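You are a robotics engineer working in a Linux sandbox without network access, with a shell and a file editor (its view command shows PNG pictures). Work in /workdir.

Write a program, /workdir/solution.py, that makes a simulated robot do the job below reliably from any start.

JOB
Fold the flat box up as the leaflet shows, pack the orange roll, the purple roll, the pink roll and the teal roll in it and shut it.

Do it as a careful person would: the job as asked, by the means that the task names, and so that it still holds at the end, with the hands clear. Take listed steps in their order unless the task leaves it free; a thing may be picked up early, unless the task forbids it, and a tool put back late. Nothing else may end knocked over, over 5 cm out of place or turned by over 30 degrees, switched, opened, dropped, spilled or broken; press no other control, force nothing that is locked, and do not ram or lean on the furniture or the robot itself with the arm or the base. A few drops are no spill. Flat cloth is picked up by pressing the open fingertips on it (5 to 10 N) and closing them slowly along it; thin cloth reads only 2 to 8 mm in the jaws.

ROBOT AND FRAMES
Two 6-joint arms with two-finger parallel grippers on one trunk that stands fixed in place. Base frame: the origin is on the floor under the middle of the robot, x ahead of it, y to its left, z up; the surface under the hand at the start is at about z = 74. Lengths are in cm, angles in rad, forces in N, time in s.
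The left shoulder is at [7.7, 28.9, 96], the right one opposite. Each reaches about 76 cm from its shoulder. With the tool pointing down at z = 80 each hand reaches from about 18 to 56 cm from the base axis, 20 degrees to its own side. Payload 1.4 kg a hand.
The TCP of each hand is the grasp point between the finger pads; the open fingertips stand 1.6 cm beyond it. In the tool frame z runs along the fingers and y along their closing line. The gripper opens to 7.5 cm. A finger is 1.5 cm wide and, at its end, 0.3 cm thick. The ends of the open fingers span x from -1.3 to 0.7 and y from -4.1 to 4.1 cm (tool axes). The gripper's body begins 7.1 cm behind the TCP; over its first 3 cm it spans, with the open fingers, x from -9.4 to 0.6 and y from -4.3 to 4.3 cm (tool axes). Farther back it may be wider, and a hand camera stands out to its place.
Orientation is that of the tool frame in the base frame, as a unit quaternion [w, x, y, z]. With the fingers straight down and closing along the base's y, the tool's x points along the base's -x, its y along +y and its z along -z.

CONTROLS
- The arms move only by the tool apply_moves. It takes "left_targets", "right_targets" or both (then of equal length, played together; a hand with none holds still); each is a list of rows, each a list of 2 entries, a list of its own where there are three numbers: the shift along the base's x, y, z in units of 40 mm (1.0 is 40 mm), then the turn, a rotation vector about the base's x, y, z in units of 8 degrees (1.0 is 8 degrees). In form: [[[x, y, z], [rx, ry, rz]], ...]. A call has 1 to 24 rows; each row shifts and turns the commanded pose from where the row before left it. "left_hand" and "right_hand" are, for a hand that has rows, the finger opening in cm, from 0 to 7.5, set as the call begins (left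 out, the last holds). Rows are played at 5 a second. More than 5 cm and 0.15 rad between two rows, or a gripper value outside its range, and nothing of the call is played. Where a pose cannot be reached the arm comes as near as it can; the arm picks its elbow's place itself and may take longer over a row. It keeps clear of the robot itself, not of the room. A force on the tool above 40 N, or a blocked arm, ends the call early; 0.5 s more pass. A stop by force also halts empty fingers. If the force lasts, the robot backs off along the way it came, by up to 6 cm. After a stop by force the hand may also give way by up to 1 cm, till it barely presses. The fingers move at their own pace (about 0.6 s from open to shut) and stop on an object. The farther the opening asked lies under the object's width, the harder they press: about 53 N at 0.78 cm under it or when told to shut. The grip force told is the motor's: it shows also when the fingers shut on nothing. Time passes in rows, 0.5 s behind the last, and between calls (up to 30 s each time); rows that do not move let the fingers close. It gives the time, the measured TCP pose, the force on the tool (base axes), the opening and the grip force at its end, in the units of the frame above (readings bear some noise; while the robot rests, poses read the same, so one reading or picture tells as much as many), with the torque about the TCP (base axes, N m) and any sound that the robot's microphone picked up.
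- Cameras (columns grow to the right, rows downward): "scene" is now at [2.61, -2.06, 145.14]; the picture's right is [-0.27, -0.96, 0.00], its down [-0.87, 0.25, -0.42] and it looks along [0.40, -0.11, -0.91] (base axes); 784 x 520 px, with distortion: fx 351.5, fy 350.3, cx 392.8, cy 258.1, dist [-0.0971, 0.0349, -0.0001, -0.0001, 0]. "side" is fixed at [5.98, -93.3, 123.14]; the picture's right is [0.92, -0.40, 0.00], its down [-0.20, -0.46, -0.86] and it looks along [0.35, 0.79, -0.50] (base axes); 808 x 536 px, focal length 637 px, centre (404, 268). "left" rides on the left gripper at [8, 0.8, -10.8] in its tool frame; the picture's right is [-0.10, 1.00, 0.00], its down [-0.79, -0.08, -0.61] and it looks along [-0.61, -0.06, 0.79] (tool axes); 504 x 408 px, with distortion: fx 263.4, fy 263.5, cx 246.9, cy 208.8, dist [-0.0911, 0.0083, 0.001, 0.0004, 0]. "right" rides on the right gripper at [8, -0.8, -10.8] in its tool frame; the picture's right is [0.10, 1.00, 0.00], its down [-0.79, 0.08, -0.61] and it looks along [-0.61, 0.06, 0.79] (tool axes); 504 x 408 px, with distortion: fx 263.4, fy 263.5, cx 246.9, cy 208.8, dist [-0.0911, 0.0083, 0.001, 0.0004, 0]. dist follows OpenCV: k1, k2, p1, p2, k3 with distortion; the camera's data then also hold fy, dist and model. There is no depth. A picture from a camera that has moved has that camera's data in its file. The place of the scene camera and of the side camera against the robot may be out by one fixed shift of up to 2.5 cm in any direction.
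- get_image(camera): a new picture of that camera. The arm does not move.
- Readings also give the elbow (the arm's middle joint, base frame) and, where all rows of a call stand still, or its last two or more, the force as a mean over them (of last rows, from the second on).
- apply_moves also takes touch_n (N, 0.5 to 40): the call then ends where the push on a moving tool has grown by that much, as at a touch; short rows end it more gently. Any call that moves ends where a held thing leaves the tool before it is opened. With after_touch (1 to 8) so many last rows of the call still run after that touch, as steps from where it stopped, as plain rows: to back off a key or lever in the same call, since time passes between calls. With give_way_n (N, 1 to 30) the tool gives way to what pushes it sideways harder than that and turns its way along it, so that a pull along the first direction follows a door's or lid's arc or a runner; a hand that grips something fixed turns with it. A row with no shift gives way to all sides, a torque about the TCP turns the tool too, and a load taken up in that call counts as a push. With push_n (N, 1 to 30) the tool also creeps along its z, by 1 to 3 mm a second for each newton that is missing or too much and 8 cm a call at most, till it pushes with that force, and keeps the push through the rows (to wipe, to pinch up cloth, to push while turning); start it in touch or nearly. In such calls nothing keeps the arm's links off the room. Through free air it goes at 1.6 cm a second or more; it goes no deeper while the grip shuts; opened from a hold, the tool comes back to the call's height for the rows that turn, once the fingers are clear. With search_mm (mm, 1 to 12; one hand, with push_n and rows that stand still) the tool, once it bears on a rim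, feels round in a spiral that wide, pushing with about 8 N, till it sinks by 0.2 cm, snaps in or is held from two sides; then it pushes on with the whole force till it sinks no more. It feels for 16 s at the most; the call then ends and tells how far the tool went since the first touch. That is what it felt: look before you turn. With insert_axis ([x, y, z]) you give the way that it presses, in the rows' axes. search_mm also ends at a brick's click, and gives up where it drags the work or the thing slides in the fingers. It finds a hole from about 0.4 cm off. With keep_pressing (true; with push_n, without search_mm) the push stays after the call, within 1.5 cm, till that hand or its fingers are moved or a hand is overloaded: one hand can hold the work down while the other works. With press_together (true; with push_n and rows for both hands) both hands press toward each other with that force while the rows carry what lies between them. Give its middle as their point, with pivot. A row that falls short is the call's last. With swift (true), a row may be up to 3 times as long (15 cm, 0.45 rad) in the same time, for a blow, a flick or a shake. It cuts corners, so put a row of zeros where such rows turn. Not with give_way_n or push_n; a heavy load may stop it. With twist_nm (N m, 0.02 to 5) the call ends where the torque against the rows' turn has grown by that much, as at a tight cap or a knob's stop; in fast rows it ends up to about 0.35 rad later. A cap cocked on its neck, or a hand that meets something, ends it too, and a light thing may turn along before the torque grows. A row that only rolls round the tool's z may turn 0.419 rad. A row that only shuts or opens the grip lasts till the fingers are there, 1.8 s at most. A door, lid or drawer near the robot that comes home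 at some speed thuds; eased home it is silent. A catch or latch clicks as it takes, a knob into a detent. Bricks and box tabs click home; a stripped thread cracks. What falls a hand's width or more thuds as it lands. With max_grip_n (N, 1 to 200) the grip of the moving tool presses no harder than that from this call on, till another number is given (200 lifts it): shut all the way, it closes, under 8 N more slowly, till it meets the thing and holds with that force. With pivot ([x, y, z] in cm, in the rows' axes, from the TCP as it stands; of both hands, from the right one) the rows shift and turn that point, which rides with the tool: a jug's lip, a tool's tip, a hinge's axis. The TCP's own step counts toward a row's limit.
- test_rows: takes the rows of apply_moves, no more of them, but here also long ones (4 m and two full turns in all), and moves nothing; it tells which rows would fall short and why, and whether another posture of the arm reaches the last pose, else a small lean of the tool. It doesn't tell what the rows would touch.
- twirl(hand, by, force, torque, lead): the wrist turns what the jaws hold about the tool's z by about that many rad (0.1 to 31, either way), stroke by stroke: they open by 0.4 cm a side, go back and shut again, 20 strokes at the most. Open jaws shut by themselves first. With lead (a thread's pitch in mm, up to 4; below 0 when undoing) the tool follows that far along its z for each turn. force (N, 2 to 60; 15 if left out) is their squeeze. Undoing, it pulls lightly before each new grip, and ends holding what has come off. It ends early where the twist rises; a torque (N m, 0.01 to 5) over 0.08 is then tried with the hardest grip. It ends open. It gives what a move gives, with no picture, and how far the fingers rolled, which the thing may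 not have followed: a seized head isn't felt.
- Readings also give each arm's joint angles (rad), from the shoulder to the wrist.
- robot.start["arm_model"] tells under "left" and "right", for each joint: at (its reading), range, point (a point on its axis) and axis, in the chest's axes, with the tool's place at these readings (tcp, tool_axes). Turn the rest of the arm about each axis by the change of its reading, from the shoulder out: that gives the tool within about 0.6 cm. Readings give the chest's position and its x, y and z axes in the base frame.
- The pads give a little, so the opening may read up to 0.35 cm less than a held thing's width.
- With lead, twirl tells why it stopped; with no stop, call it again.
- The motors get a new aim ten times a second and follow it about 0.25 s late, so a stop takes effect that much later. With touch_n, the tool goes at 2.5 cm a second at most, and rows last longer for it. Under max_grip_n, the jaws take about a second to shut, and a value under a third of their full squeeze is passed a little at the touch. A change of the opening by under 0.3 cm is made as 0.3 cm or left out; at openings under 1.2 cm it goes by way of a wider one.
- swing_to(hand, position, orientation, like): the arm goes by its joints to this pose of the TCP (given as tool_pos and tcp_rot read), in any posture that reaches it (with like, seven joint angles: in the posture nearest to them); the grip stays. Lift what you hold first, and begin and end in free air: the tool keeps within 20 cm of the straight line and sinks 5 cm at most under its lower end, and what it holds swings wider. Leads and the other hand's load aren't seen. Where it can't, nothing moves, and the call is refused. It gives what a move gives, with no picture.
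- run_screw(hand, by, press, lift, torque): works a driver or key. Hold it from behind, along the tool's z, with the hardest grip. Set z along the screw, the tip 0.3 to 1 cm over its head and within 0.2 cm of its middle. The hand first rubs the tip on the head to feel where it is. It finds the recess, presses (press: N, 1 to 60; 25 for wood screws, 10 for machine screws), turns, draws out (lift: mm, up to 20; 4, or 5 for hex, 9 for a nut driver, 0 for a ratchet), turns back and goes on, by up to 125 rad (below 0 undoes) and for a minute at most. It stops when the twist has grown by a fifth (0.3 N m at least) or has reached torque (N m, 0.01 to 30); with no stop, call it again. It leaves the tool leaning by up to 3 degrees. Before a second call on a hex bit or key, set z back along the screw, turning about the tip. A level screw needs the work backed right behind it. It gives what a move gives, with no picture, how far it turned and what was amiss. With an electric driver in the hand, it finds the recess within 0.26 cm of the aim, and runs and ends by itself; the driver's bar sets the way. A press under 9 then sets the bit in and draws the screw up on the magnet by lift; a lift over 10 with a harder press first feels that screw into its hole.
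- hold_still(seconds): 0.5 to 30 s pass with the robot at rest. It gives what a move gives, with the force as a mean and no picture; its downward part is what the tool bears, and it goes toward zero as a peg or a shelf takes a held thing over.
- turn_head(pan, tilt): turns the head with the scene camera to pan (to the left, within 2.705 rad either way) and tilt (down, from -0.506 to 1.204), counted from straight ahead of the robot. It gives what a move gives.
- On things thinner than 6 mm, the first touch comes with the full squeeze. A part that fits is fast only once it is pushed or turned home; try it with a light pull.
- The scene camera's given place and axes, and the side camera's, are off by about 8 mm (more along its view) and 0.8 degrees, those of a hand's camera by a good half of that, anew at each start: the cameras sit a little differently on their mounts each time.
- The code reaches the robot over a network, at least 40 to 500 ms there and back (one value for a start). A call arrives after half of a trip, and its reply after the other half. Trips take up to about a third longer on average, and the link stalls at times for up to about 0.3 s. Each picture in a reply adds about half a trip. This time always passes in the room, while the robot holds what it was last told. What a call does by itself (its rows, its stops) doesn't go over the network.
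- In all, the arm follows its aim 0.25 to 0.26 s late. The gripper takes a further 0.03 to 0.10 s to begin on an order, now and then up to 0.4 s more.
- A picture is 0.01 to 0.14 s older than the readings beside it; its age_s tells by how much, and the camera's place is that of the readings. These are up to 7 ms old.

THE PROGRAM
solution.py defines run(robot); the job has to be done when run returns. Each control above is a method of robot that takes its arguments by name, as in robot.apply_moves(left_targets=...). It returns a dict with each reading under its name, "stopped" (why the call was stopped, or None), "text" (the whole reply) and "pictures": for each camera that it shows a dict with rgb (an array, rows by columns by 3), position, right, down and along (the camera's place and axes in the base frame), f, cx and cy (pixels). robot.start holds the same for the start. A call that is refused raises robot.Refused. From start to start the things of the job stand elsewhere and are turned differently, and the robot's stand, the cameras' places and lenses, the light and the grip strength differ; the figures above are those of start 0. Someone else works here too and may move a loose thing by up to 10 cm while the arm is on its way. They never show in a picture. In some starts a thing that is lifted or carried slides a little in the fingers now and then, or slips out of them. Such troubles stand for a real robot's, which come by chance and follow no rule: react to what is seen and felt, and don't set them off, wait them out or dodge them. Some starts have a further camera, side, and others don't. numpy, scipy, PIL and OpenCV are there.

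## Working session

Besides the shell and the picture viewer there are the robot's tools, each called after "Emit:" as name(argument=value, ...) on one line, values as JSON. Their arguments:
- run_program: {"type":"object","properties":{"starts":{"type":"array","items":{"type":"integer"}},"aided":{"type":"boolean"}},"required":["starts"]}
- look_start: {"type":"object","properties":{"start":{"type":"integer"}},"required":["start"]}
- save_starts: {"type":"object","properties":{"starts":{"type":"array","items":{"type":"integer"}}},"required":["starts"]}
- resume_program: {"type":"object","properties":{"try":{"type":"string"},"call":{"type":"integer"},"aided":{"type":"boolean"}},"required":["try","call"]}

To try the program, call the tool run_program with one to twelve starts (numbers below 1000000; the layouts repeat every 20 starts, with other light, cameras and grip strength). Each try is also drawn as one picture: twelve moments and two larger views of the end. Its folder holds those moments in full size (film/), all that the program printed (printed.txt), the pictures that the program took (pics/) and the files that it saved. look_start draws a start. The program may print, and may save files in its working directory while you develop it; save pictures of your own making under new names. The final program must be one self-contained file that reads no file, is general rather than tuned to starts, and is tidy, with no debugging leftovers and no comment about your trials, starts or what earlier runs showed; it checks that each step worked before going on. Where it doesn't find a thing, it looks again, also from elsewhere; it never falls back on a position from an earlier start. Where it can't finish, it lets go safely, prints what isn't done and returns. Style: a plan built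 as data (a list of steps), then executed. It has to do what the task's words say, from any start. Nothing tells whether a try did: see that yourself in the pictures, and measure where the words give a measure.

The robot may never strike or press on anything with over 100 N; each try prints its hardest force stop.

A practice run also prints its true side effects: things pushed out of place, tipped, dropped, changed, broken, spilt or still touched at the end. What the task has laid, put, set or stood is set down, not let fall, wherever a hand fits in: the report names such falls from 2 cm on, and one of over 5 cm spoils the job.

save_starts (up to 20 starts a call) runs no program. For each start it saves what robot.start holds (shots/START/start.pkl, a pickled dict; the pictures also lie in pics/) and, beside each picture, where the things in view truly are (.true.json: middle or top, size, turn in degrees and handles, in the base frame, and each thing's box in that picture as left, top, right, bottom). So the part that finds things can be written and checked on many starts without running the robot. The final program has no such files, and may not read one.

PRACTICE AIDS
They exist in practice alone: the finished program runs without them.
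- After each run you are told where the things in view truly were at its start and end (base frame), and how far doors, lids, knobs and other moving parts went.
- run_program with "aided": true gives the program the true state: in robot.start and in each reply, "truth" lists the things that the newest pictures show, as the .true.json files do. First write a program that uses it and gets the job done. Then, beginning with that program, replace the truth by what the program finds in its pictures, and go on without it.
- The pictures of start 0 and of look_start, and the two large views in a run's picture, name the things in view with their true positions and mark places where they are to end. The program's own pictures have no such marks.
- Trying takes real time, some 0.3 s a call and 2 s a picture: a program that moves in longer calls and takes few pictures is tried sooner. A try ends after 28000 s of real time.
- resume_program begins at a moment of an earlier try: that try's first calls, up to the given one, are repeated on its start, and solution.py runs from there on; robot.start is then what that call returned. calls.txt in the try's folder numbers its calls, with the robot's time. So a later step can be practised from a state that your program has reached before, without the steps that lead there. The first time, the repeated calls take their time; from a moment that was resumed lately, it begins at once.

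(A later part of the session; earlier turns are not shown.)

Emit:
run_program(starts=[120,122,124,127,128,129,131,133,134,137,138,139], aided=true)

```text
start 120: the program ran to its end; ended at 3248 s after 1643 calls; force stops 0; side effects: roll tray was pushed out of place; picture: runs/122_start120/film.png
truly, at the start (base frame, cm): flat box middle [30.7, -24.7, 74.1], turned -175.0 degrees; orange roll middle [35.7, 11.8, 75.5], turned -140.0 degrees; flat box inside top [30.7, -24.9, 74.3], turned -175.0 degrees; purple roll middle [35.7, 3.2, 75.5], turned -105.0 degrees; pink roll middle [44.3, 11.8, 75.5], turned -70.0 degrees; teal roll middle [44.3, 3.2, 75.5], turned -35.0 degrees; flat box front wall middle [29.7, -14.1, 74.1], turned to -0.0 degrees (shut 90.0, open 0.0); flat box left side middle [40.8, -23.8, 74.1], turned to 0.0 degrees (shut 90.0, open 0.0); flat box left front ear middle [39.8, -13.1, 74.1], turned to 0.0 degrees (shut 90.0, open 0.0); flat box wall top middle [29.5, -11.9, 74.1], turned to 0.0 degrees (shut 90.0, open 0.0); flat box inner wall middle [29.3, -9.6, 74.1], turned to 0.0 degrees (shut 90.0, open 0.0); door lever middle [8.9, 57.2, 102.1], turned to -0.0 degrees (shut 0.0, open 40.0); flat box right side middle [20.6, -25.6, 74.1], turned to 0.0 degrees (shut 90.0, open 0.0); flat box right front ear middle [19.7, -14.9, 74.1], turned to 0.0 degrees (shut 90.0, open 0.0); flat box back wall middle [31.7, -35.3, 74.1], turned to -0.0 degrees (shut 90.0, open 0.0); flat box left back ear middle [41.7, -34.3, 74.1], turned to 0.0 degrees (shut 90.0, open 0.0)
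truly, at the end (base frame, cm): flat box middle [40.2, 24.6, 74.1], turned 173.0 degrees; orange roll middle [35.5, 19.6, 75.4], turned -111.0 degrees; flat box inside top [40.1, 24.5, 74.3], turned 173.0 degrees; purple roll middle [42.1, 18.6, 75.4], turned -43.0 degrees; pink roll middle [36.4, 24.9, 75.4], turned -92.0 degrees; teal roll middle [42.7, 23.9, 75.4], turned -47.0 degrees; flat box lid flap middle [39.4, 18.6, 93.8], turned to -53.5 degrees (shut 90.0, open 0.0); flat box right lid wing middle [31.6, 19.0, 84.6], turned to 87.2 degrees (shut 90.0, open 0.0); flat box wall top middle [41.2, 32.9, 78.1], turned to 90.1 degrees (shut 90.0, open 0.0); flat box lid middle [39.1, 16.6, 84.9], turned to 58.0 degrees (shut 90.0, open 0.0); flat box right front ear middle [35.5, 33.6, 76.1], turned to 89.5 degrees (shut 90.0, open 0.0); flat box front wall middle [41.2, 33.2, 76.1], turned to 89.2 degrees (shut 90.0, open 0.0); flat box inner wall middle [41.2, 32.5, 76.1], turned to 88.9 degrees (shut 90.0, open 0.0); flat box right side middle [32.1, 25.6, 76.1], turned to 89.8 degrees (shut 90.0, open 0.0); flat box left lid wing middle [47.0, 17.1, 84.6], turned to 89.0 degrees (shut 90.0, open 0.0); flat box left front ear middle [46.8, 32.2, 76.0], turned to 89.5 degrees (shut 90.0, open 0.0)
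truly, parts that move: flat box front wall turns from 90 (shut) to 0 (open) degrees: -0 at the start, -0.6 to 90.7 on the way, 89.2 at the end; flat box left side turns from 90 (shut) to 0 (open) degrees: 0 at the start, 0 to 146.8 on the way, 91.6 at the end; flat box left front ear turns from 90 (shut) to 0 (open) degrees: 0 at the start, -23.4 to 152.1 on the way, 89.5 at the end; flat box wall top turns from 90 (shut) to 0 (open) degrees: 0 at the start, -0.1 to 101.2 on the way, 90.1 at the end; flat box inner wall turns from 90 (shut) to 0 (open) degrees: 0 at the start, -0.8 to 110 on the way, 88.9 at the end; door lever turns from 0 (shut) to 40 (open) degrees: -0 at the start, -0 to -0 on the way, -0 at the end; flat box right side turns from 90 (shut) to 0 (open) degrees: 0 at the start, 0 to 147.7 on the way, 89.8 at the end; flat box right front ear turns from 90 (shut) to 0 (open) degrees: 0 at the start, -25.2 to 162.8 on the way, 89.5 at the end
Trying to shut the lid: the left arm cannot reach there
Trying to shut the lid: the flap does not go in
Trying to shut the lid: the box is not seen where it should be
Trying to shut the lid: the flap does not go in
Trying to shut the lid: out of time
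Trying to shut the lid: out of time
Trying to shut the lid: out of time
Not done from step 21 shut the lid

start 122: the program ran to its end; ended at 3265 s after 1546 calls; force stops 0; side effects: roll tray was pushed out of place; picture: runs/122_start122/film.png
truly, at the start (base frame, cm): flat box middle [27.7, -13.9, 74.1], turned -166.0 degrees; orange roll middle [31.6, 19.7, 75.5], turned -144.0 degrees; flat box inside top [27.8, -14.1, 74.3], turned -166.0 degrees; purple roll middle [30.9, 11.2, 75.5], turned -109.0 degrees; pink roll middle [40.2, 19.1, 75.5], turned -74.0 degrees; teal roll middle [39.5, 10.5, 75.5], turned -39.0 degrees; label roll tray middle [35.5, 15.1, 74.6], turned -94.0 degrees; flat box left side middle [37.5, -11.5, 74.1], turned to 0.0 degrees (shut 90.0, open 0.0); flat box back wall middle [30.3, -24.2, 74.1], turned to -0.0 degrees (shut 90.0, open 0.0); flat box front wall middle [25.1, -3.6, 74.1], turned to -0.0 degrees (shut 90.0, open 0.0); flat box left back ear middle [40.1, -21.7, 74.1], turned to 0.0 degrees (shut 90.0, open 0.0); flat box right side middle [17.9, -16.4, 74.1], turned to 0.0 degrees (shut 90.0, open 0.0); flat box left front ear middle [34.9, -1.1, 74.1], turned to 0.0 degrees (shut 90.0, open 0.0); flat box wall top middle [24.6, -1.4, 74.1], turned to 0.0 degrees (shut 90.0, open 0.0); flat box inner wall middle [24.0, 0.8, 74.1], turned to 0.0 degrees (shut 90.0, open 0.0); flat box right back ear middle [20.5, -26.6, 74.1], turned to 0.0 degrees (shut 90.0, open 0.0)
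truly, at the end (base frame, cm): flat box middle [38.8, 13.5, 74.1], turned 177.0 degrees; orange roll middle [35.1, 9.7, 75.4], turned -90.0 degrees; flat box inside top [38.8, 13.3, 74.3], turned 177.0 degrees; purple roll middle [41.9, 9.8, 75.4], turned 175.0 degrees; pink roll middle [35.0, 16.3, 75.4], turned -109.0 degrees; teal roll middle [42.3, 16.7, 75.4], turned -104.0 degrees; flat box wall top middle [39.2, 21.8, 78.1], turned to 87.4 degrees (shut 90.0, open 0.0); label roll tray middle [36.4, 31.5, 74.6], turned -93.0 degrees; flat box lid flap middle [38.5, 7.9, 93.5], turned to -63.2 degrees (shut 90.0, open 0.0); flat box right front ear middle [33.5, 22.1, 76.0], turned to 89.5 degrees (shut 90.0, open 0.0); flat box front wall middle [39.3, 22.2, 76.1], turned to 89.2 degrees (shut 90.0, open 0.0); flat box inner wall middle [39.2, 21.4, 76.2], turned to 91.5 degrees (shut 90.0, open 0.0); flat box left front ear middle [44.9, 21.5, 76.0], turned to 89.5 degrees (shut 90.0, open 0.0); flat box right lid wing middle [30.7, 7.6, 84.5], turned to 87.9 degrees (shut 90.0, open 0.0); flat box right side middle [30.7, 13.9, 76.1], turned to 91.0 degrees (shut 90.0, open 0.0); flat box lid middle [38.4, 5.7, 84.8], turned to 59.5 degrees (shut 90.0, open 0.0)
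truly, parts that move: flat box left side turns from 90 (shut) to 0 (open) degrees: 0 at the start, 0 to 148.3 on the way, 92 at the end; flat box back wall turns from 90 (shut) to 0 (open) degrees: -0 at the start, -1.5 to 90.7 on the way, 54.1 at the end; flat box front wall turns from 90 (shut) to 0 (open) degrees: -0 at the start, -3 to 90.9 on the way, 89.2 at the end; flat box left back ear turns from 90 (shut) to 0 (open) degrees: 0 at the start, -27.8 to 160.3 on the way, 88.1 at the end; flat box right side turns from 90 (shut) to 0 (open) degrees: 0 at the start, 0 to 148 on the way, 91 at the end; flat box left front ear turns from 90 (shut) to 0 (open) degrees: 0 at the start, -27.6 to 151.7 on the way, 89.5 at the end; flat box wall top turns from 90 (shut) to 0 (open) degrees: 0 at the start, -0.1 to 98.4 on the way, 87.4 at the end; flat box inner wall turns from 90 (shut) to 0 (open) degrees: 0 at the start, -0.6 to 110.9 on the way, 91.5 at the end
Trying to roll the inner wall in and lock its tabs: the tabs do not go into their slots
Trying to shut the lid: the flap does not go in
Trying to shut the lid: the arms cannot reach the box as they need to
Trying to shut the lid: the arms cannot reach the box as they need to
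Trying to shut the lid: the box is not seen where it should be
Trying to shut the lid: the orange roll cannot be seen
Trying to shut the lid: out of time
Trying to shut the lid: out of time
Not done from step 21 shut the lid

start 124: the program ran to its end; ended at 3964 s after 2139 calls; force stops 1, the hardest at 40 N; side effects: roll tray was pushed out of place; picture: runs/122_start124/film.png
truly, at the start (base frame, cm): flat box middle [32.6, -15.0, 74.1], turned -157.0 degrees; orange roll middle [31.0, 20.2, 75.5], turned -141.0 degrees; flat box inside top [32.6, -15.2, 74.3], turned -157.0 degrees; purple roll middle [30.8, 11.6, 75.5], turned -106.0 degrees; pink roll middle [39.6, 20.1, 75.5], turned -71.0 degrees; teal roll middle [39.4, 11.5, 75.5], turned -36.0 degrees; label roll tray middle [35.2, 15.8, 74.6], turned -91.0 degrees; flat box front wall middle [28.4, -5.3, 74.1], turned to -0.0 degrees (shut 90.0, open 0.0); flat box wall top middle [27.5, -3.1, 74.1], turned to 0.0 degrees (shut 90.0, open 0.0); flat box inner wall middle [26.6, -1.1, 74.1], turned to 0.0 degrees (shut 90.0, open 0.0); flat box right front ear middle [19.1, -9.1, 74.1], turned to 0.0 degrees (shut 90.0, open 0.0); flat box right side middle [23.3, -19.0, 74.1], turned to 0.0 degrees (shut 90.0, open 0.0); flat box left front ear middle [37.7, -1.2, 74.1], turned to 0.0 degrees (shut 90.0, open 0.0); flat box left side middle [41.9, -11.1, 74.1], turned to 0.0 degrees (shut 90.0, open 0.0); flat box back wall middle [36.7, -24.8, 74.1], turned to -0.0 degrees (shut 90.0, open 0.0); flat box right back ear middle [27.4, -28.7, 74.1], turned to 0.0 degrees (shut 90.0, open 0.0)
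truly, at the end (base frame, cm): flat box middle [38.9, 13.1, 74.1], turned -179.0 degrees; orange roll middle [35.4, 10.3, 75.4], turned -77.0 degrees; flat box inside top [38.9, 12.9, 74.3], turned -179.0 degrees; purple roll middle [41.9, 10.5, 75.4], turned -87.0 degrees; pink roll middle [34.3, 15.7, 75.4], turned -82.0 degrees; teal roll middle [41.5, 16.1, 75.4], turned -15.0 degrees; flat box wall top middle [38.8, 21.5, 78.1], turned to 89.8 degrees (shut 90.0, open 0.0); label roll tray middle [34.7, 31.1, 74.6], turned -87.0 degrees; flat box front wall middle [38.8, 21.8, 76.1], turned to 89.2 degrees (shut 90.0, open 0.0); flat box lid flap middle [39.0, 6.5, 94.3], turned to -10.4 degrees (shut 90.0, open 0.0); flat box inner wall middle [38.8, 21.1, 76.1], turned to 89.1 degrees (shut 90.0, open 0.0); flat box left front ear middle [44.5, 21.5, 76.0], turned to 89.5 degrees (shut 90.0, open 0.0); flat box right lid wing middle [31.2, 5.5, 84.8], turned to 83.9 degrees (shut 90.0, open 0.0); flat box right side middle [30.8, 13.0, 76.1], turned to 91.8 degrees (shut 90.0, open 0.0); flat box lid middle [39.1, 4.1, 85.0], turned to 56.7 degrees (shut 90.0, open 0.0); flat box left lid wing middle [46.9, 5.7, 84.8], turned to 83.1 degrees (shut 90.0, open 0.0)
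truly, parts that move: flat box front wall turns from 90 (shut) to 0 (open) degrees: -0 at the start, -7.9 to 90.9 on the way, 89.2 at the end; flat box wall top turns from 90 (shut) to 0 (open) degrees: 0 at the start, -0.1 to 108.8 on the way, 89.8 at the end; flat box inner wall turns from 90 (shut) to 0 (open) degrees: 0 at the start, -1.5 to 110.8 on the way, 89.1 at the end; flat box right front ear turns from 90 (shut) to 0 (open) degrees: 0 at the start, -20.1 to 164.4 on the way, 89.5 at the end; flat box right side turns from 90 (shut) to 0 (open) degrees: 0 at the start, 0 to 145.6 on the way, 91.8 at the end; flat box left front ear turns from 90 (shut) to 0 (open) degrees: 0 at the start, -28.1 to 157.2 on the way, 89.5 at the end; flat box left side turns from 90 (shut) to 0 (open) degrees: 0 at the start, 0 to 148.5 on the way, 91.9 at the end; flat box back wall turns from 90 (shut) to 0 (open) degrees: -0 at the start, -3.1 to 90.7 on the way, 49.2 at the end
Trying to fold the front wall up: the inner wall does not come off the table
Trying to fold the front wall up: the fingers missed the inner wall
Trying to roll the inner wall in and lock its tabs: the tabs do not go into their slots
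Trying to shut the lid: the flap does not go in
Trying to shut the lid: the box is not seen where it should be
Trying to shut the lid: out of time
Trying to shut the lid: out of time
Trying to shut the lid: out of time
Trying to shut the lid: out of time
Trying to shut the lid: out of time
Not done from step 21 shut the lid

start 127: the program ran to its end; ended at 3105 s after 1521 calls; force stops 2, the hardest at 40 N; side effects: none; picture: runs/122_start127/film.png
truly, at the start (base frame, cm): flat box middle [26.1, -20.5, 74.1], turned -171.0 degrees; orange roll middle [26.5, 20.3, 75.5], turned -146.0 degrees; flat box inside top [26.1, -20.6, 74.3], turned -171.0 degrees; purple roll middle [25.6, 11.8, 75.5], turned -111.0 degrees; pink roll middle [35.0, 19.4, 75.5], turned -76.0 degrees; teal roll middle [34.1, 10.8, 75.5], turned -41.0 degrees; flat box wall top middle [24.1, -7.7, 74.1], turned to 0.0 degrees (shut 90.0, open 0.0); flat box inner wall middle [23.7, -5.5, 74.1], turned to 0.0 degrees (shut 90.0, open 0.0); flat box front wall middle [24.4, -10.0, 74.1], turned to -0.0 degrees (shut 90.0, open 0.0); flat box left front ear middle [34.4, -8.3, 74.1], turned to 0.0 degrees (shut 90.0, open 0.0); label roll tray middle [30.3, 15.6, 74.6], turned -96.0 degrees; flat box left side middle [36.1, -18.9, 74.1], turned to 0.0 degrees (shut 90.0, open 0.0); flat box right side middle [16.1, -22.1, 74.1], turned to 0.0 degrees (shut 90.0, open 0.0); flat box back wall middle [27.8, -31.0, 74.1], turned to -0.0 degrees (shut 90.0, open 0.0); flat box left back ear middle [37.7, -29.3, 74.1], turned to 0.0 degrees (shut 90.0, open 0.0); flat box right back ear middle [17.8, -32.5, 74.1], turned to 0.0 degrees (shut 90.0, open 0.0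)
truly, at the end (base frame, cm): flat box middle [39.9, -12.1, 74.1], turned 174.0 degrees; orange roll middle [36.4, -15.1, 75.4], turned -12.0 degrees; flat box inside top [39.9, -12.3, 74.3], turned 174.0 degrees; purple roll middle [42.5, -16.1, 75.4], turned -172.0 degrees; pink roll middle [37.0, -8.3, 75.4], turned -94.0 degrees; teal roll middle [43.5, -10.2, 75.4], turned 31.0 degrees; label roll tray middle [30.6, 15.1, 74.6], turned -96.0 degrees; door lever middle [-1.1, 62.2, 102.1], turned to -0.0 degrees (shut 0.0, open 40.0); flat box right back ear middle [33.2, -19.8, 76.1], turned to 89.4 degrees (shut 90.0, open 0.0)
truly, parts that move: flat box wall top turns from 90 (shut) to 0 (open) degrees: 0 at the start, -0.1 to 105.3 on the way, 93.7 at the end; flat box inner wall turns from 90 (shut) to 0 (open) degrees: 0 at the start, -0.8 to 110.2 on the way, 86.9 at the end; flat box front wall turns from 90 (shut) to 0 (open) degrees: -0 at the start, -2.8 to 90.8 on the way, 89.3 at the end; flat box left front ear turns from 90 (shut) to 0 (open) degrees: 0 at the start, -29.7 to 152.1 on the way, 89.5 at the end; flat box left side turns from 90 (shut) to 0 (open) degrees: 0 at the start, 0 to 149 on the way, 89.5 at the end; flat box right side turns from 90 (shut) to 0 (open) degrees: 0 at the start, 0 to 146.8 on the way, 89.5 at the end; flat box back wall turns from 90 (shut) to 0 (open) degrees: -0 at the start, -6 to 90.7 on the way, 88.5 at the end; flat box left back ear turns from 90 (shut) to 0 (open) degrees: 0 at the start, -30.1 to 163 on the way, 89.4 at the end
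all done

start 128: the program ran to its end; ended at 3775 s after 1765 calls; force stops 0; side effects: none; picture: runs/122_start128/film.png
truly, at the start (base frame, cm): flat box middle [42.6, -22.8, 74.1], turned -175.0 degrees; orange roll middle [34.6, 7.6, 75.5], turned -133.0 degrees; flat box inside top [42.7, -22.9, 74.3], turned -175.0 degrees; purple roll middle [35.7, -0.9, 75.5], turned -98.0 degrees; pink roll middle [43.1, 8.7, 75.5], turned -63.0 degrees; teal roll middle [44.2, 0.1, 75.5], turned -28.0 degrees; door lever middle [8.9, 52.2, 102.1], turned to -0.0 degrees (shut 0.0, open 40.0); flat box right side middle [32.6, -23.6, 74.1], turned to 0.0 degrees (shut 90.0, open 0.0); flat box right front ear middle [31.7, -12.8, 74.1], turned to 0.0 degrees (shut 90.0, open 0.0); flat box right back ear middle [33.4, -34.1, 74.1], turned to 0.0 degrees (shut 90.0, open 0.0); flat box front wall middle [41.8, -12.2, 74.1], turned to -0.0 degrees (shut 90.0, open 0.0); flat box back wall middle [43.5, -33.3, 74.1], turned to -0.0 degrees (shut 90.0, open 0.0); flat box wall top middle [41.6, -9.9, 74.1], turned to 0.0 degrees (shut 90.0, open 0.0); flat box inner wall middle [41.4, -7.6, 74.1], turned to 0.0 degrees (shut 90.0, open 0.0); flat box left side middle [52.7, -21.9, 74.1], turned to 0.0 degrees (shut 90.0, open 0.0); flat box right lid wing middle [35.2, -44.4, 74.1], turned to 0.0 degrees (shut 90.0, open 0.0)
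truly, at the end (base frame, cm): flat box middle [38.2, -16.8, 74.1], turned 168.0 degrees; orange roll middle [34.2, -19.2, 75.4], turned -98.0 degrees; flat box inside top [38.2, -17.0, 74.3], turned 168.0 degrees; purple roll middle [40.4, -20.7, 75.4], turned -80.0 degrees; pink roll middle [34.9, -13.3, 75.4], turned -92.0 degrees; teal roll middle [41.5, -14.9, 75.4], turned 66.0 degrees; door lever middle [8.9, 52.2, 102.1], turned to -0.0 degrees (shut 0.0, open 40.0); flat box right back ear middle [30.7, -23.7, 76.1], turned to 89.2 degrees (shut 90.0, open 0.0); flat box back wall middle [36.4, -25.4, 76.1], turned to 86.7 degrees (shut 90.0, open 0.0); flat box left back ear middle [42.3, -26.2, 76.1], turned to 89.2 degrees (shut 90.0, open 0.0); label roll tray middle [39.3, 3.9, 74.6], turned -83.0 degrees
truly, parts that move: door lever turns from 0 (shut) to 40 (open) degrees: -0 at the start, -0 to -0 on the way, -0 at the end; flat box right side turns from 90 (shut) to 0 (open) degrees: 0 at the start, 0 to 147.6 on the way, 89.5 at the end; flat box right front ear turns from 90 (shut) to 0 (open) degrees: 0 at the start, -25.3 to 160.6 on the way, 89.5 at the end; flat box right back ear turns from 90 (shut) to 0 (open) degrees: 0 at the start, -25.6 to 164.5 on the way, 89.2 at the end; flat box front wall turns from 90 (shut) to 0 (open) degrees: -0 at the start, -1.4 to 90.9 on the way, 89.2 at the end; flat box back wall turns from 90 (shut) to 0 (open) degrees: -0 at the start, -1.1 to 90.7 on the way, 86.7 at the end; flat box wall top turns from 90 (shut) to 0 (open) degrees: 0 at the start, -0.1 to 100.4 on the way, 86.2 at the end; flat box inner wall turns from 90 (shut) to 0 (open) degrees: 0 at the start, -1.2 to 110.6 on the way,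 92.8 at the end
Trying to pack the pink roll: the fingers missed the pink roll
Trying to shut the lid: the lid springs open
all done

start 129: the program ran to its end; ended at 3363 s after 1590 calls; force stops 1, the hardest at 40 N; side effects: roll tray was pushed out of place; picture: runs/122_start129/film.png
truly, at the start (base frame, cm): flat box middle [43.9, -13.4, 74.1], turned -170.0 degrees; orange roll middle [41.6, 24.7, 75.5], turned -147.0 degrees; flat box inside top [43.9, -13.5, 74.3], turned -170.0 degrees; purple roll middle [40.5, 16.2, 75.5], turned -112.0 degrees; pink roll middle [50.1, 23.7, 75.5], turned -77.0 degrees; teal roll middle [49.1, 15.1, 75.5], turned -42.0 degrees; flat box right front ear middle [32.1, -4.5, 74.1], turned to 0.0 degrees (shut 90.0, open 0.0); flat box right side middle [33.9, -15.1, 74.1], turned to 0.0 degrees (shut 90.0, open 0.0); label roll tray middle [45.3, 19.9, 74.6], turned -97.0 degrees; flat box front wall middle [42.1, -2.9, 74.1], turned to -0.0 degrees (shut 90.0, open 0.0); flat box wall top middle [41.7, -0.6, 74.1], turned to 0.0 degrees (shut 90.0, open 0.0); flat box inner wall middle [41.3, 1.6, 74.1], turned to 0.0 degrees (shut 90.0, open 0.0); flat box right back ear middle [35.7, -25.5, 74.1], turned to 0.0 degrees (shut 90.0, open 0.0); flat box left front ear middle [52.0, -1.1, 74.1], turned to 0.0 degrees (shut 90.0, open 0.0); flat box back wall middle [45.7, -23.8, 74.1], turned to -0.0 degrees (shut 90.0, open 0.0); flat box left side middle [53.9, -11.7, 74.1], turned to 0.0 degrees (shut 90.0, open 0.0)
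truly, at the end (base frame, cm): flat box middle [35.4, 21.9, 74.1], turned 179.0 degrees; orange roll middle [32.3, 18.4, 75.4], turned -94.0 degrees; flat box inside top [35.4, 21.7, 74.3], turned 179.0 degrees; purple roll middle [38.5, 18.4, 75.4], turned -164.0 degrees; pink roll middle [31.7, 24.7, 75.4], turned -37.0 degrees; teal roll middle [39.2, 25.1, 75.4], turned 55.0 degrees; flat box lid flap middle [35.4, 18.7, 92.9], turned to 42.9 degrees (shut 90.0, open 0.0); flat box wall top middle [35.5, 30.3, 78.1], turned to 87.0 degrees (shut 90.0, open 0.0); flat box right front ear middle [29.7, 30.3, 76.1], turned to 89.5 degrees (shut 90.0, open 0.0); flat box front wall middle [35.5, 30.6, 76.1], turned to 89.2 degrees (shut 90.0, open 0.0); flat box inner wall middle [35.5, 29.9, 76.2], turned to 91.9 degrees (shut 90.0, open 0.0); flat box right lid wing middle [27.5, 15.7, 84.5], turned to 84.8 degrees (shut 90.0, open 0.0); flat box lid middle [35.4, 14.2, 84.8], turned to 58.8 degrees (shut 90.0, open 0.0); flat box left front ear middle [41.3, 30.2, 76.1], turned to 89.5 degrees (shut 90.0, open 0.0); flat box left lid wing middle [43.2, 15.5, 84.5], turned to 84.8 degrees (shut 90.0, open 0.0); flat box right side middle [27.2, 22.0, 76.1], turned to 88.7 degrees (shut 90.0, open 0.0)
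truly, parts that move: flat box right front ear turns from 90 (shut) to 0 (open) degrees: 0 at the start, -25.7 to 164 on the way, 89.5 at the end; flat box right side turns from 90 (shut) to 0 (open) degrees: 0 at the start, 0 to 147.5 on the way, 88.7 at the end; flat box front wall turns from 90 (shut) to 0 (open) degrees: -0 at the start, -1.3 to 91 on the way, 89.2 at the end; flat box wall top turns from 90 (shut) to 0 (open) degrees: 0 at the start, -0.1 to 98.3 on the way, 87 at the end; flat box inner wall turns from 90 (shut) to 0 (open) degrees: 0 at the start, -1.1 to 110.8 on the way, 91.9 at the end; flat box right back ear turns from 90 (shut) to 0 (open) degrees: 0 at the start, -26.1 to 163 on the way, 89.3 at the end; flat box left front ear turns from 90 (shut) to 0 (open) degrees: 0 at the start, -25.6 to 152.4 on the way, 89.5 at the end; flat box back wall turns from 90 (shut) to 0 (open) degrees: -0 at the start, -2 to 90.7 on the way, 49.1 at the end
Trying to fold the near side up: the fingers missed the near side
Trying to shut the lid: the box is not seen where it should be
Trying to shut the lid: the arms cannot reach the box as they need to
Trying to shut the lid: the arms cannot reach the box as they need to
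Trying to shut the lid: the flap does not go in
Trying to shut the lid: the arms cannot reach the box as they need to
Trying to shut the lid: the arms cannot reach the box as they need to
Trying to shut the lid: the arms cannot reach the box as they need to
Not done from step 21 shut the lid

start 131: the program ran to its end; ended at 3067 s after 1616 calls; force stops 0; side effects: none; picture: runs/122_start131/film.png
truly, at the start (base frame, cm): flat box middle [40.1, -27.1, 74.1], turned -180.0 degrees; orange roll middle [41.1, 8.8, 75.5], turned -144.0 degrees; flat box inside top [40.1, -27.3, 74.3], turned -180.0 degrees; purple roll middle [40.4, 0.2, 75.5], turned -109.0 degrees; pink roll middle [49.6, 8.2, 75.5], turned -74.0 degrees; teal roll middle [49.0, -0.4, 75.5], turned -39.0 degrees; flat box right side middle [29.9, -27.1, 74.1], turned to 0.0 degrees (shut 90.0, open 0.0); flat box right front ear middle [30.0, -16.4, 74.1], turned to 0.0 degrees (shut 90.0, open 0.0); flat box front wall middle [40.1, -16.5, 74.1], turned to -0.0 degrees (shut 90.0, open 0.0); flat box wall top middle [40.1, -14.2, 74.1], turned to 0.0 degrees (shut 90.0, open 0.0); flat box right back ear middle [30.0, -37.6, 74.1], turned to 0.0 degrees (shut 90.0, open 0.0); flat box inner wall middle [40.1, -11.9, 74.1], turned to 0.0 degrees (shut 90.0, open 0.0); flat box back wall middle [40.1, -37.7, 74.1], turned to -0.0 degrees (shut 90.0, open 0.0); label roll tray middle [45.0, 4.2, 74.6], turned -94.0 degrees; flat box left side middle [50.2, -27.1, 74.1], turned to 0.0 degrees (shut 90.0, open 0.0); flat box left front ear middle [50.1, -16.3, 74.1], turned to 0.0 degrees (shut 90.0, open 0.0)
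truly, at the end (base frame, cm): flat box middle [39.1, -12.7, 74.1], turned 174.0 degrees; orange roll middle [35.5, -15.7, 75.4], turned -88.0 degrees; flat box inside top [39.1, -12.9, 74.3], turned 174.0 degrees; purple roll middle [42.3, -16.1, 75.4], turned 157.0 degrees; pink roll middle [36.4, -8.3, 75.4], turned -102.0 degrees; teal roll middle [42.9, -10.1, 75.4], turned -12.0 degrees; door lever middle [13.9, 52.2, 102.1], turned to -0.0 degrees (shut 0.0, open 40.0); flat box right back ear middle [32.4, -20.4, 76.1], turned to 89.2 degrees (shut 90.0, open 0.0); flat box back wall middle [38.2, -21.4, 76.1], turned to 86.9 degrees (shut 90.0, open 0.0); label roll tray middle [45.2, 6.2, 74.6], turned -94.0 degrees
truly, parts that move: flat box right side turns from 90 (shut) to 0 (open) degrees: 0 at the start, 0 to 146.3 on the way, 89.5 at the end; flat box right front ear turns from 90 (shut) to 0 (open) degrees: 0 at the start, -22 to 161.8 on the way, 89.5 at the end; flat box front wall turns from 90 (shut) to 0 (open) degrees: -0 at the start, -1.3 to 91.8 on the way, 89.2 at the end; flat box wall top turns from 90 (shut) to 0 (open) degrees: 0 at the start, -0.1 to 97.7 on the way, 85.8 at the end; flat box right back ear turns from 90 (shut) to 0 (open) degrees: 0 at the start, -22.3 to 163.9 on the way, 89.2 at the end; flat box inner wall turns from 90 (shut) to 0 (open) degrees: 0 at the start, -0.8 to 110.8 on the way, 93.1 at the end; flat box back wall turns from 90 (shut) to 0 (open) degrees: -0 at the start, -1 to 90.7 on the way, 86.9 at the end; flat box left side turns from 90 (shut) to 0 (open) degrees: 0 at the start, 0 to 142.8 on the way, 89.5 at the end
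Trying to fold the far side up: the fingers missed the far side
all done

start 133: the program ran to its end; ended at 3143 s after 1306 calls; force stops 1, the hardest at 40 N; side effects: none; picture: runs/122_start133/film.png
truly, at the start (base frame, cm): flat box middle [35.3, -24.7, 74.1], turned 177.0 degrees; orange roll middle [39.6, 6.5, 75.5], turned -134.0 degrees; flat box inside top [35.3, -24.9, 74.3], turned 177.0 degrees; purple roll middle [40.5, -2.1, 75.5], turned -99.0 degrees; pink roll middle [48.1, 7.4, 75.5], turned -64.0 degrees; teal roll middle [49.1, -1.1, 75.5], turned -29.0 degrees; door lever middle [13.9, 52.2, 102.1], turned to -0.0 degrees (shut 0.0, open 40.0); flat box front wall middle [35.9, -14.1, 74.1], turned to -0.0 degrees (shut 90.0, open 0.0); flat box right side middle [25.2, -24.2, 74.1], turned to -0.0 degrees (shut 90.0, open 0.0); flat box wall top middle [36.1, -11.8, 74.1], turned to 0.0 degrees (shut 90.0, open 0.0); flat box right front ear middle [25.9, -13.5, 74.1], turned to 0.0 degrees (shut 90.0, open 0.0); flat box inner wall middle [36.2, -9.6, 74.1], turned to 0.0 degrees (shut 90.0, open 0.0); flat box left side middle [45.4, -25.3, 74.1], turned to 0.0 degrees (shut 90.0, open 0.0); flat box left front ear middle [46.0, -14.6, 74.1], turned to 0.0 degrees (shut 90.0, open 0.0); flat box back wall middle [34.8, -35.4, 74.1], turned to -0.0 degrees (shut 90.0, open 0.0); flat box right back ear middle [24.7, -34.7, 74.1], turned to 0.0 degrees (shut 90.0, open 0.0)
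truly, at the end (base frame, cm): flat box middle [32.9, -17.4, 74.2], turned 165.0 degrees; orange roll middle [40.3, 5.1, 75.5], turned -129.0 degrees; flat box inside top [32.8, -17.6, 74.3], turned 165.0 degrees; purple roll middle [42.1, -3.5, 75.5], turned -94.0 degrees; pink roll middle [48.8, 6.7, 75.5], turned -59.0 degrees; teal roll middle [50.4, -1.8, 75.5], turned -24.0 degrees; door lever middle [13.9, 52.2, 102.1], turned to -0.0 degrees (shut 0.0, open 40.0); flat box lid flap middle [25.2, -46.8, 74.1], turned to 0.1 degrees (shut 90.0, open 0.0); flat box lid middle [27.6, -37.5, 74.2], turned to -0.6 degrees (shut 90.0, open 0.0); flat box right lid wing middle [18.7, -35.4, 74.2], turned to 0.0 degrees (shut 90.0, open 0.0); flat box left lid wing middle [36.5, -40.0, 74.2], turned to 0.3 degrees (shut 90.0, open 0.0); flat box back wall middle [30.2, -27.7, 74.2], turned to 0.6 degrees (shut 90.0, open 0.0); flat box right back ear middle [24.8, -24.2, 76.2], turned to 82.8 degrees (shut 90.0, open 0.0); flat box left back ear middle [36.6, -27.1, 76.2], turned to 87.5 degrees (shut 90.0, open 0.0)
truly, parts that move: door lever turns from 0 (shut) to 40 (open) degrees: -0 at the start, -0 to -0 on the way, -0 at the end; flat box front wall turns from 90 (shut) to 0 (open) degrees: -0 at the start, -1.7 to 91 on the way, 84.5 at the end; flat box right side turns from 90 (shut) to 0 (open) degrees: -0 at the start, -0 to 147.9 on the way, 87.6 at the end; flat box wall top turns from 90 (shut) to 0 (open) degrees: 0 at the start, -5.7 to 60.8 on the way, 31.1 at the end; flat box right front ear turns from 90 (shut) to 0 (open) degrees: 0 at the start, -26.9 to 161.8 on the way, 88.9 at the end; flat box inner wall turns from 90 (shut) to 0 (open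) degrees: 0 at the start, -0.1 to 134.2 on the way, 107 at the end; flat box left side turns from 90 (shut) to 0 (open) degrees: 0 at the start, 0 to 147.5 on the way, 87.6 at the end; flat box left front ear turns from 90 (shut) to 0 (open) degrees: 0 at the start, -25.3 to 151.8 on the way, 88.9 at the end
Trying to roll the inner wall in and lock its tabs: the tabs do not go into their slots
Trying to roll the inner wall in and lock its tabs: the fingers missed the inner wall
Trying to roll the inner wall in and lock its tabs: the tabs do not go into their slots
Trying to roll the inner wall in and lock its tabs: the tabs do not go into their slots
Trying to roll the inner wall in and lock its tabs: the tabs do not go into their slots
Trying to roll the inner wall in and lock its tabs: the tabs do not go into their slots
Trying to roll the inner wall in and lock its tabs: out of time
Not done from step 11 roll the inner wall in and lock its tabs

start 134: the program ran to its end; ended at 3346 s after 1477 calls; force stops 0; side effects: roll tray was pushed out of place; picture: runs/122_start134/film.png
truly, at the start (base frame, cm): flat box middle [35.2, -19.3, 74.1], turned 147.0 degrees; orange roll middle [31.4, 14.2, 75.5], turned -146.0 degrees; flat box inside top [35.1, -19.4, 74.3], turned 147.0 degrees; purple roll middle [30.5, 5.6, 75.5], turned -111.0 degrees; pink roll middle [40.0, 13.2, 75.5], turned -76.0 degrees; teal roll middle [39.0, 4.7, 75.5], turned -41.0 degrees; label roll tray middle [35.2, 9.4, 74.6], turned -96.0 degrees; flat box right front ear middle [32.5, -4.8, 74.1], turned to 0.0 degrees (shut 90.0, open 0.0); flat box right side middle [26.7, -13.8, 74.1], turned to 0.0 degrees (shut 90.0, open 0.0); flat box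 front wall middle [40.9, -10.3, 74.1], turned to -0.0 degrees (shut 90.0, open 0.0); flat box inner wall middle [43.4, -6.5, 74.1], turned to 0.0 degrees (shut 90.0, open 0.0); flat box right back ear middle [21.0, -22.7, 74.1], turned to 0.0 degrees (shut 90.0, open 0.0); flat box wall top middle [42.2, -8.4, 74.1], turned to 0.0 degrees (shut 90.0, open 0.0); flat box back wall middle [29.5, -28.2, 74.1], turned to -0.0 degrees (shut 90.0, open 0.0); flat box left side middle [43.7, -24.7, 74.1], turned to 0.0 degrees (shut 90.0, open 0.0); flat box left front ear middle [49.5, -15.7, 74.1], turned to 0.0 degrees (shut 90.0, open 0.0)
truly, at the end (base frame, cm): flat box middle [36.0, 6.5, 74.1], turned 180.0 degrees; orange roll middle [32.8, 2.7, 75.4], turned -113.0 degrees; flat box inside top [36.0, 6.4, 74.3], turned 180.0 degrees; purple roll middle [39.2, 2.8, 75.4], turned -62.0 degrees; pink roll middle [32.5, 9.3, 75.4], turned -84.0 degrees; teal roll middle [38.9, 9.2, 75.4], turned 55.0 degrees; label roll tray middle [35.4, 24.4, 74.6], turned -90.0 degrees; flat box wall top middle [36.0, 14.9, 78.0], turned to 91.7 degrees (shut 90.0, open 0.0); flat box front wall middle [36.0, 15.2, 76.1], turned to 89.2 degrees (shut 90.0, open 0.0); flat box right front ear middle [30.3, 14.9, 76.0], turned to 89.5 degrees (shut 90.0, open 0.0); flat box inner wall middle [36.0, 14.5, 76.1], turned to 87.3 degrees (shut 90.0, open 0.0); flat box left front ear middle [41.7, 14.9, 76.0], turned to 89.5 degrees (shut 90.0, open 0.0); door lever middle [3.9, 57.2, 102.1], turned to -0.0 degrees (shut 0.0, open 40.0); flat box lid flap middle [36.0, 0.8, 93.7], turned to -55.0 degrees (shut 90.0, open 0.0); flat box right side middle [27.9, 6.5, 76.1], turned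 to 91.9 degrees (shut 90.0, open 0.0); flat box right lid wing middle [28.3, 0.1, 84.5], turned to 89.4 degrees (shut 90.0, open 0.0)
truly, parts that move: flat box right front ear turns from 90 (shut) to 0 (open) degrees: 0 at the start, -25.7 to 163.5 on the way, 89.5 at the end; flat box right side turns from 90 (shut) to 0 (open) degrees: 0 at the start, 0 to 147.7 on the way, 91.9 at the end; flat box front wall turns from 90 (shut) to 0 (open) degrees: -0 at the start, -1.6 to 90.7 on the way, 89.2 at the end; flat box inner wall turns from 90 (shut) to 0 (open) degrees: 0 at the start, -0.7 to 108.8 on the way, 87.3 at the end; flat box right back ear turns from 90 (shut) to 0 (open) degrees: 0 at the start, -26 to 162.6 on the way, 89.3 at the end; flat box wall top turns from 90 (shut) to 0 (open) degrees: 0 at the start, 0 to 110.7 on the way, 91.7 at the end; flat box back wall turns from 90 (shut) to 0 (open) degrees: -0 at the start, -1.2 to 90.7 on the way, 54.1 at the end; flat box left side turns from 90 (shut) to 0 (open) degrees: 0 at the start, 0 to 149.5 on the way, 91.9 at the end
Trying to fold the front wall up: the arms cannot reach the box as they need to
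Trying to shut the lid: the flap does not go in
Trying to shut the lid: the arms cannot reach the box as they need to
Trying to shut the lid: the arms cannot reach the box as they need to
Trying to shut the lid: the box is not seen where it should be
Trying to shut the lid: the arms cannot reach the box as they need to
Trying to shut the lid: out of time
Trying to shut the lid: out of time
Not done from step 21 shut the lid

start 137: the program ran to its end; ended at 3380 s after 1520 calls; force stops 3, the hardest at 42 N; side effects: roll tray was pushed out of place; picture: runs/122_start137/film.png
truly, at the start (base frame, cm): flat box middle [43.0, -21.0, 74.1], turned -173.0 degrees; orange roll middle [40.7, 11.8, 75.5], turned -140.0 degrees; flat box inside top [43.0, -21.2, 74.3], turned -173.0 degrees; purple roll middle [40.7, 3.2, 75.5], turned -105.0 degrees; pink roll middle [49.3, 11.8, 75.5], turned -70.0 degrees; teal roll middle [49.3, 3.2, 75.5], turned -35.0 degrees; door lever middle [13.9, 57.2, 102.1], turned to -0.0 degrees (shut 0.0, open 40.0); flat box right side middle [32.9, -22.3, 74.1], turned to 0.0 degrees (shut 90.0, open 0.0); flat box right front ear middle [31.6, -11.6, 74.1], turned to 0.0 degrees (shut 90.0, open 0.0); flat box right back ear middle [34.3, -32.7, 74.1], turned to 0.0 degrees (shut 90.0, open 0.0); flat box front wall middle [41.7, -10.5, 74.1], turned to -0.0 degrees (shut 90.0, open 0.0); flat box wall top middle [41.4, -8.2, 74.1], turned to 0.0 degrees (shut 90.0, open 0.0); flat box back wall middle [44.3, -31.6, 74.1], turned to -0.0 degrees (shut 90.0, open 0.0); flat box inner wall middle [41.1, -6.0, 74.1], turned to 0.0 degrees (shut 90.0, open 0.0); flat box left side middle [53.0, -19.8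, 74.1], turned to 0.0 degrees (shut 90.0, open 0.0); flat box left front ear middle [51.7, -9.1, 74.1], turned to 0.0 degrees (shut 90.0, open 0.0)
truly, at the end (base frame, cm): flat box middle [40.6, 16.3, 74.1], turned 175.0 degrees; orange roll middle [37.2, 13.1, 75.4], turned -78.0 degrees; flat box inside top [40.6, 16.2, 74.3], turned 175.0 degrees; purple roll middle [43.5, 12.5, 75.4], turned -45.0 degrees; pink roll middle [37.3, 19.8, 75.4], turned -83.0 degrees; teal roll middle [43.6, 18.7, 75.4], turned 14.0 degrees; flat box wall top middle [41.3, 24.7, 78.1], turned to 89.3 degrees (shut 90.0, open 0.0); door lever middle [13.9, 57.2, 102.1], turned to -0.0 degrees (shut 0.0, open 40.0); flat box right front ear middle [35.6, 25.1, 76.1], turned to 89.5 degrees (shut 90.0, open 0.0); flat box front wall middle [41.3, 25.0, 76.1], turned to 89.2 degrees (shut 90.0, open 0.0); flat box inner wall middle [41.3, 24.3, 76.1], turned to 89.7 degrees (shut 90.0, open 0.0); flat box lid flap middle [40.0, 7.8, 93.7], turned to 61.7 degrees (shut 90.0, open 0.0); label roll tray middle [46.8, 33.7, 74.6], turned -94.0 degrees; flat box left front ear middle [47.0, 24.2, 76.1], turned to 89.5 degrees (shut 90.0, open 0.0); flat box right side middle [32.5, 17.0, 76.1], turned to 89.4 degrees (shut 90.0, open 0.0); flat box right lid wing middle [32.1, 7.7, 85.1], turned to 86.3 degrees (shut 90.0, open 0.0)
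truly, parts that move: door lever turns from 0 (shut) to 40 (open) degrees: -0 at the start, -0 to -0 on the way, -0 at the end; flat box right side turns from 90 (shut) to 0 (open) degrees: 0 at the start, 0 to 148 on the way, 89.4 at the end; flat box right front ear turns from 90 (shut) to 0 (open) degrees: 0 at the start, -26.1 to 162 on the way, 89.5 at the end; flat box right back ear turns from 90 (shut) to 0 (open) degrees: 0 at the start, -26.4 to 165.8 on the way, 90.2 at the end; flat box front wall turns from 90 (shut) to 0 (open) degrees: -0 at the start, -0.9 to 90.9 on the way, 89.2 at the end; flat box wall top turns from 90 (shut) to 0 (open) degrees: 0 at the start, -0.1 to 98.2 on the way, 89.3 at the end; flat box back wall turns from 90 (shut) to 0 (open) degrees: -0 at the start, -6.9 to 90.7 on the way, 38.6 at the end; flat box inner wall turns from 90 (shut) to 0 (open) degrees: 0 at the start, -0.5 to 111.6 on the way, 89.7 at the end
Trying to shut the lid: the box is not seen where it should be
Trying to shut the lid: the box is not seen where it should be
Trying to shut the lid: the box is not seen where it should be
Trying to shut the lid: the box is not seen where it should be
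Trying to shut the lid: the box is not seen where it should be
Trying to shut the lid: out of time
Trying to shut the lid: out of time
Not done from step 21 shut the lid

start 138: the program ran to its end; ended at 3349 s after 1651 calls; force stops 1, the hardest at 40 N; side effects: none; picture: runs/122_start138/film.png
truly, at the start (base frame, cm): flat box middle [39.5, -10.4, 74.1], turned 173.0 degrees; orange roll middle [35.6, 22.7, 75.5], turned -141.0 degrees; flat box inside top [39.4, -10.5, 74.3], turned 173.0 degrees; purple roll middle [35.4, 14.1, 75.5], turned -106.0 degrees; pink roll middle [44.2, 22.6, 75.5], turned -71.0 degrees; teal roll middle [44.0, 14.0, 75.5], turned -36.0 degrees; flat box right side middle [29.4, -9.2, 74.1], turned to 0.0 degrees (shut 90.0, open 0.0); label roll tray middle [39.8, 18.4, 74.6], turned -91.0 degrees; flat box right front ear middle [30.7, 1.5, 74.1], turned to 0.0 degrees (shut 90.0, open 0.0); flat box front wall middle [40.7, 0.2, 74.1], turned to -0.0 degrees (shut 90.0, open 0.0); flat box right back ear middle [28.2, -19.7, 74.1], turned to 0.0 degrees (shut 90.0, open 0.0); flat box wall top middle [40.9, 2.5, 74.1], turned to 0.0 degrees (shut 90.0, open 0.0); flat box back wall middle [38.2, -20.9, 74.1], turned to -0.0 degrees (shut 90.0, open 0.0); flat box inner wall middle [41.2, 4.7, 74.1], turned to 0.0 degrees (shut 90.0, open 0.0); flat box left side middle [49.5, -11.5, 74.1], turned to 0.0 degrees (shut 90.0, open 0.0); flat box left front ear middle [50.7, -0.9, 74.1], turned to 0.0 degrees (shut 90.0, open 0.0)
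truly, at the end (base frame, cm): flat box middle [38.6, -3.9, 74.1], turned -174.0 degrees; orange roll middle [36.3, -7.4, 75.4], turned 7.0 degrees; flat box inside top [38.6, -4.0, 74.3], turned -174.0 degrees; purple roll middle [42.0, -6.8, 75.4], turned -18.0 degrees; pink roll middle [34.5, -1.2, 75.4], turned -73.0 degrees; teal roll middle [41.0, 0.2, 75.4], turned -69.0 degrees; label roll tray middle [39.8, 18.4, 74.6], turned -91.0 degrees; flat box wall top middle [37.8, 4.5, 78.1], turned to 87.1 degrees (shut 90.0, open 0.0); flat box front wall middle [37.8, 4.8, 76.1], turned to 89.2 degrees (shut 90.0, open 0.0); flat box inner wall middle [37.8, 4.1, 76.2], turned to 91.8 degrees (shut 90.0, open 0.0); flat box right front ear middle [32.1, 3.9, 76.1], turned to 89.5 degrees (shut 90.0, open 0.0); flat box left front ear middle [43.5, 5.0, 76.1], turned to 89.5 degrees (shut 90.0, open 0.0); door lever middle [8.9, 67.2, 102.1], turned to -0.0 degrees (shut 0.0, open 40.0); flat box lid flap middle [39.1, -8.5, 93.9], turned to -7.7 degrees (shut 90.0, open 0.0)
truly, parts that move: flat box right side turns from 90 (shut) to 0 (open) degrees: 0 at the start, 0 to 148.7 on the way, 89.4 at the end; flat box right front ear turns from 90 (shut) to 0 (open) degrees: 0 at the start, -28 to 163.1 on the way, 89.5 at the end; flat box front wall turns from 90 (shut) to 0 (open) degrees: -0 at the start, -2.7 to 90.9 on the way, 89.2 at the end; flat box right back ear turns from 90 (shut) to 0 (open) degrees: 0 at the start, -28.1 to 164.9 on the way, 87.9 at the end; flat box wall top turns from 90 (shut) to 0 (open) degrees: 0 at the start, -0.1 to 98.2 on the way, 87.1 at the end; flat box back wall turns from 90 (shut) to 0 (open) degrees: -0 at the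 start, -2.4 to 90.7 on the way, 56.5 at the end; flat box inner wall turns from 90 (shut) to 0 (open) degrees: 0 at the start, -0.2 to 111.1 on the way, 91.8 at the end; flat box left side turns from 90 (shut) to 0 (open) degrees: 0 at the start, 0 to 149.7 on the way, 89.4 at the end
Trying to roll the inner wall in and lock its tabs: the tabs do not go into their slots
Trying to shut the lid: the box is not seen where it should be
Trying to shut the lid: the arms cannot reach the box as they need to
Trying to shut the lid: the arms cannot reach the box as they need to
Trying to shut the lid: the box is not seen where it should be
Trying to shut the lid: out of time
Trying to shut the lid: out of time
Trying to shut the lid: out of time
Not done from step 22 shut the lid

start 139: the program ran to its end; ended at 3593 s after 1622 calls; force stops 0; side effects: roll tray was pushed out of place; picture: runs/122_start139/film.png
truly, at the start (base frame, cm): flat box middle [33.9, -22.4, 74.1], turned -162.0 degrees; orange roll middle [35.9, 12.6, 75.5], turned -140.0 degrees; flat box inside top [34.0, -22.5, 74.3], turned -162.0 degrees; purple roll middle [35.9, 4.0, 75.5], turned -105.0 degrees; pink roll middle [44.5, 12.6, 75.5], turned -70.0 degrees; teal roll middle [44.5, 4.0, 75.5], turned -35.0 degrees; label roll tray middle [40.2, 8.3, 74.6], turned -90.0 degrees; flat box front wall middle [30.6, -12.3, 74.1], turned to -0.0 degrees (shut 90.0, open 0.0); flat box wall top middle [29.9, -10.1, 74.1], turned to 0.0 degrees (shut 90.0, open 0.0); flat box inner wall middle [29.2, -7.9, 74.1], turned to 0.0 degrees (shut 90.0, open 0.0); flat box right front ear middle [21.0, -15.3, 74.1], turned to 0.0 degrees (shut 90.0, open 0.0); flat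 box left front ear middle [40.2, -9.0, 74.1], turned to 0.0 degrees (shut 90.0, open 0.0); flat box right side middle [24.3, -25.5, 74.1], turned to 0.0 degrees (shut 90.0, open 0.0); flat box left side middle [43.5, -19.2, 74.1], turned to 0.0 degrees (shut 90.0, open 0.0); flat box back wall middle [37.2, -32.5, 74.1], turned to -0.0 degrees (shut 90.0, open 0.0); flat box right back ear middle [27.6, -35.5, 74.1], turned to 0.0 degrees (shut 90.0, open 0.0)
truly, at the end (base frame, cm): flat box middle [37.0, -3.2, 74.1], turned 177.0 degrees; orange roll middle [33.2, -6.0, 75.4], turned 51.0 degrees; flat box inside top [37.0, -3.4, 74.3], turned 177.0 degrees; purple roll middle [40.0, -7.0, 75.4], turned -36.0 degrees; pink roll middle [33.6, 1.0, 75.4], turned -89.0 degrees; teal roll middle [41.2, -0.2, 75.4], turned -13.0 degrees; door lever middle [8.9, 57.2, 102.1], turned to -0.0 degrees (shut 0.0, open 40.0); label roll tray middle [40.2, 14.4, 74.6], turned -93.0 degrees; flat box wall top middle [37.5, 5.1, 78.1], turned to 90.2 degrees (shut 90.0, open 0.0); flat box right front ear middle [31.8, 5.4, 76.1], turned to 89.5 degrees (shut 90.0, open 0.0); flat box front wall middle [37.5, 5.4, 76.1], turned to 89.2 degrees (shut 90.0, open 0.0); flat box inner wall middle [37.5, 4.7, 76.1], turned to 88.7 degrees (shut 90.0, open 0.0); flat box left front ear middle [43.3, 4.8, 76.1], turned to 89.5 degrees (shut 90.0, open 0.0)
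truly, parts that move: flat box front wall turns from 90 (shut) to 0 (open) degrees: -0 at the start, -0.7 to 90.8 on the way, 89.2 at the end; flat box wall top turns from 90 (shut) to 0 (open) degrees: 0 at the start, -0.1 to 104.1 on the way, 90.2 at the end; flat box inner wall turns from 90 (shut) to 0 (open) degrees: 0 at the start, -0.8 to 110.4 on the way, 88.7 at the end; flat box right front ear turns from 90 (shut) to 0 (open) degrees: 0 at the start, -29.7 to 162.3 on the way, 89.5 at the end; flat box left front ear turns from 90 (shut) to 0 (open) degrees: 0 at the start, -26.2 to 153.1 on the way, 89.5 at the end; flat box right side turns from 90 (shut) to 0 (open) degrees: 0 at the start, 0 to 149.1 on the way, 89.3 at the end; flat box left side turns from 90 (shut) to 0 (open) degrees: 0 at the start, 0 to 147.7 on the way, 89.3 at the end; flat box back wall turns from 90 (shut) to 0 (open) degrees: -0 at the start, -7.7 to 90.7 on the way, 59.6 at the end
Trying to fold the near wing in: the fingers missed the near wing
Trying to fold the near wing in: the fingers missed the near wing
Trying to shut the lid: the flap does not go in
Trying to shut the lid: the flap does not go in
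Trying to shut the lid: out of time
Trying to shut the lid: out of time
Trying to shut the lid: out of time
Trying to shut the lid: out of time
Trying to shut the lid: out of time
Not done from step 21 shut the lid
```

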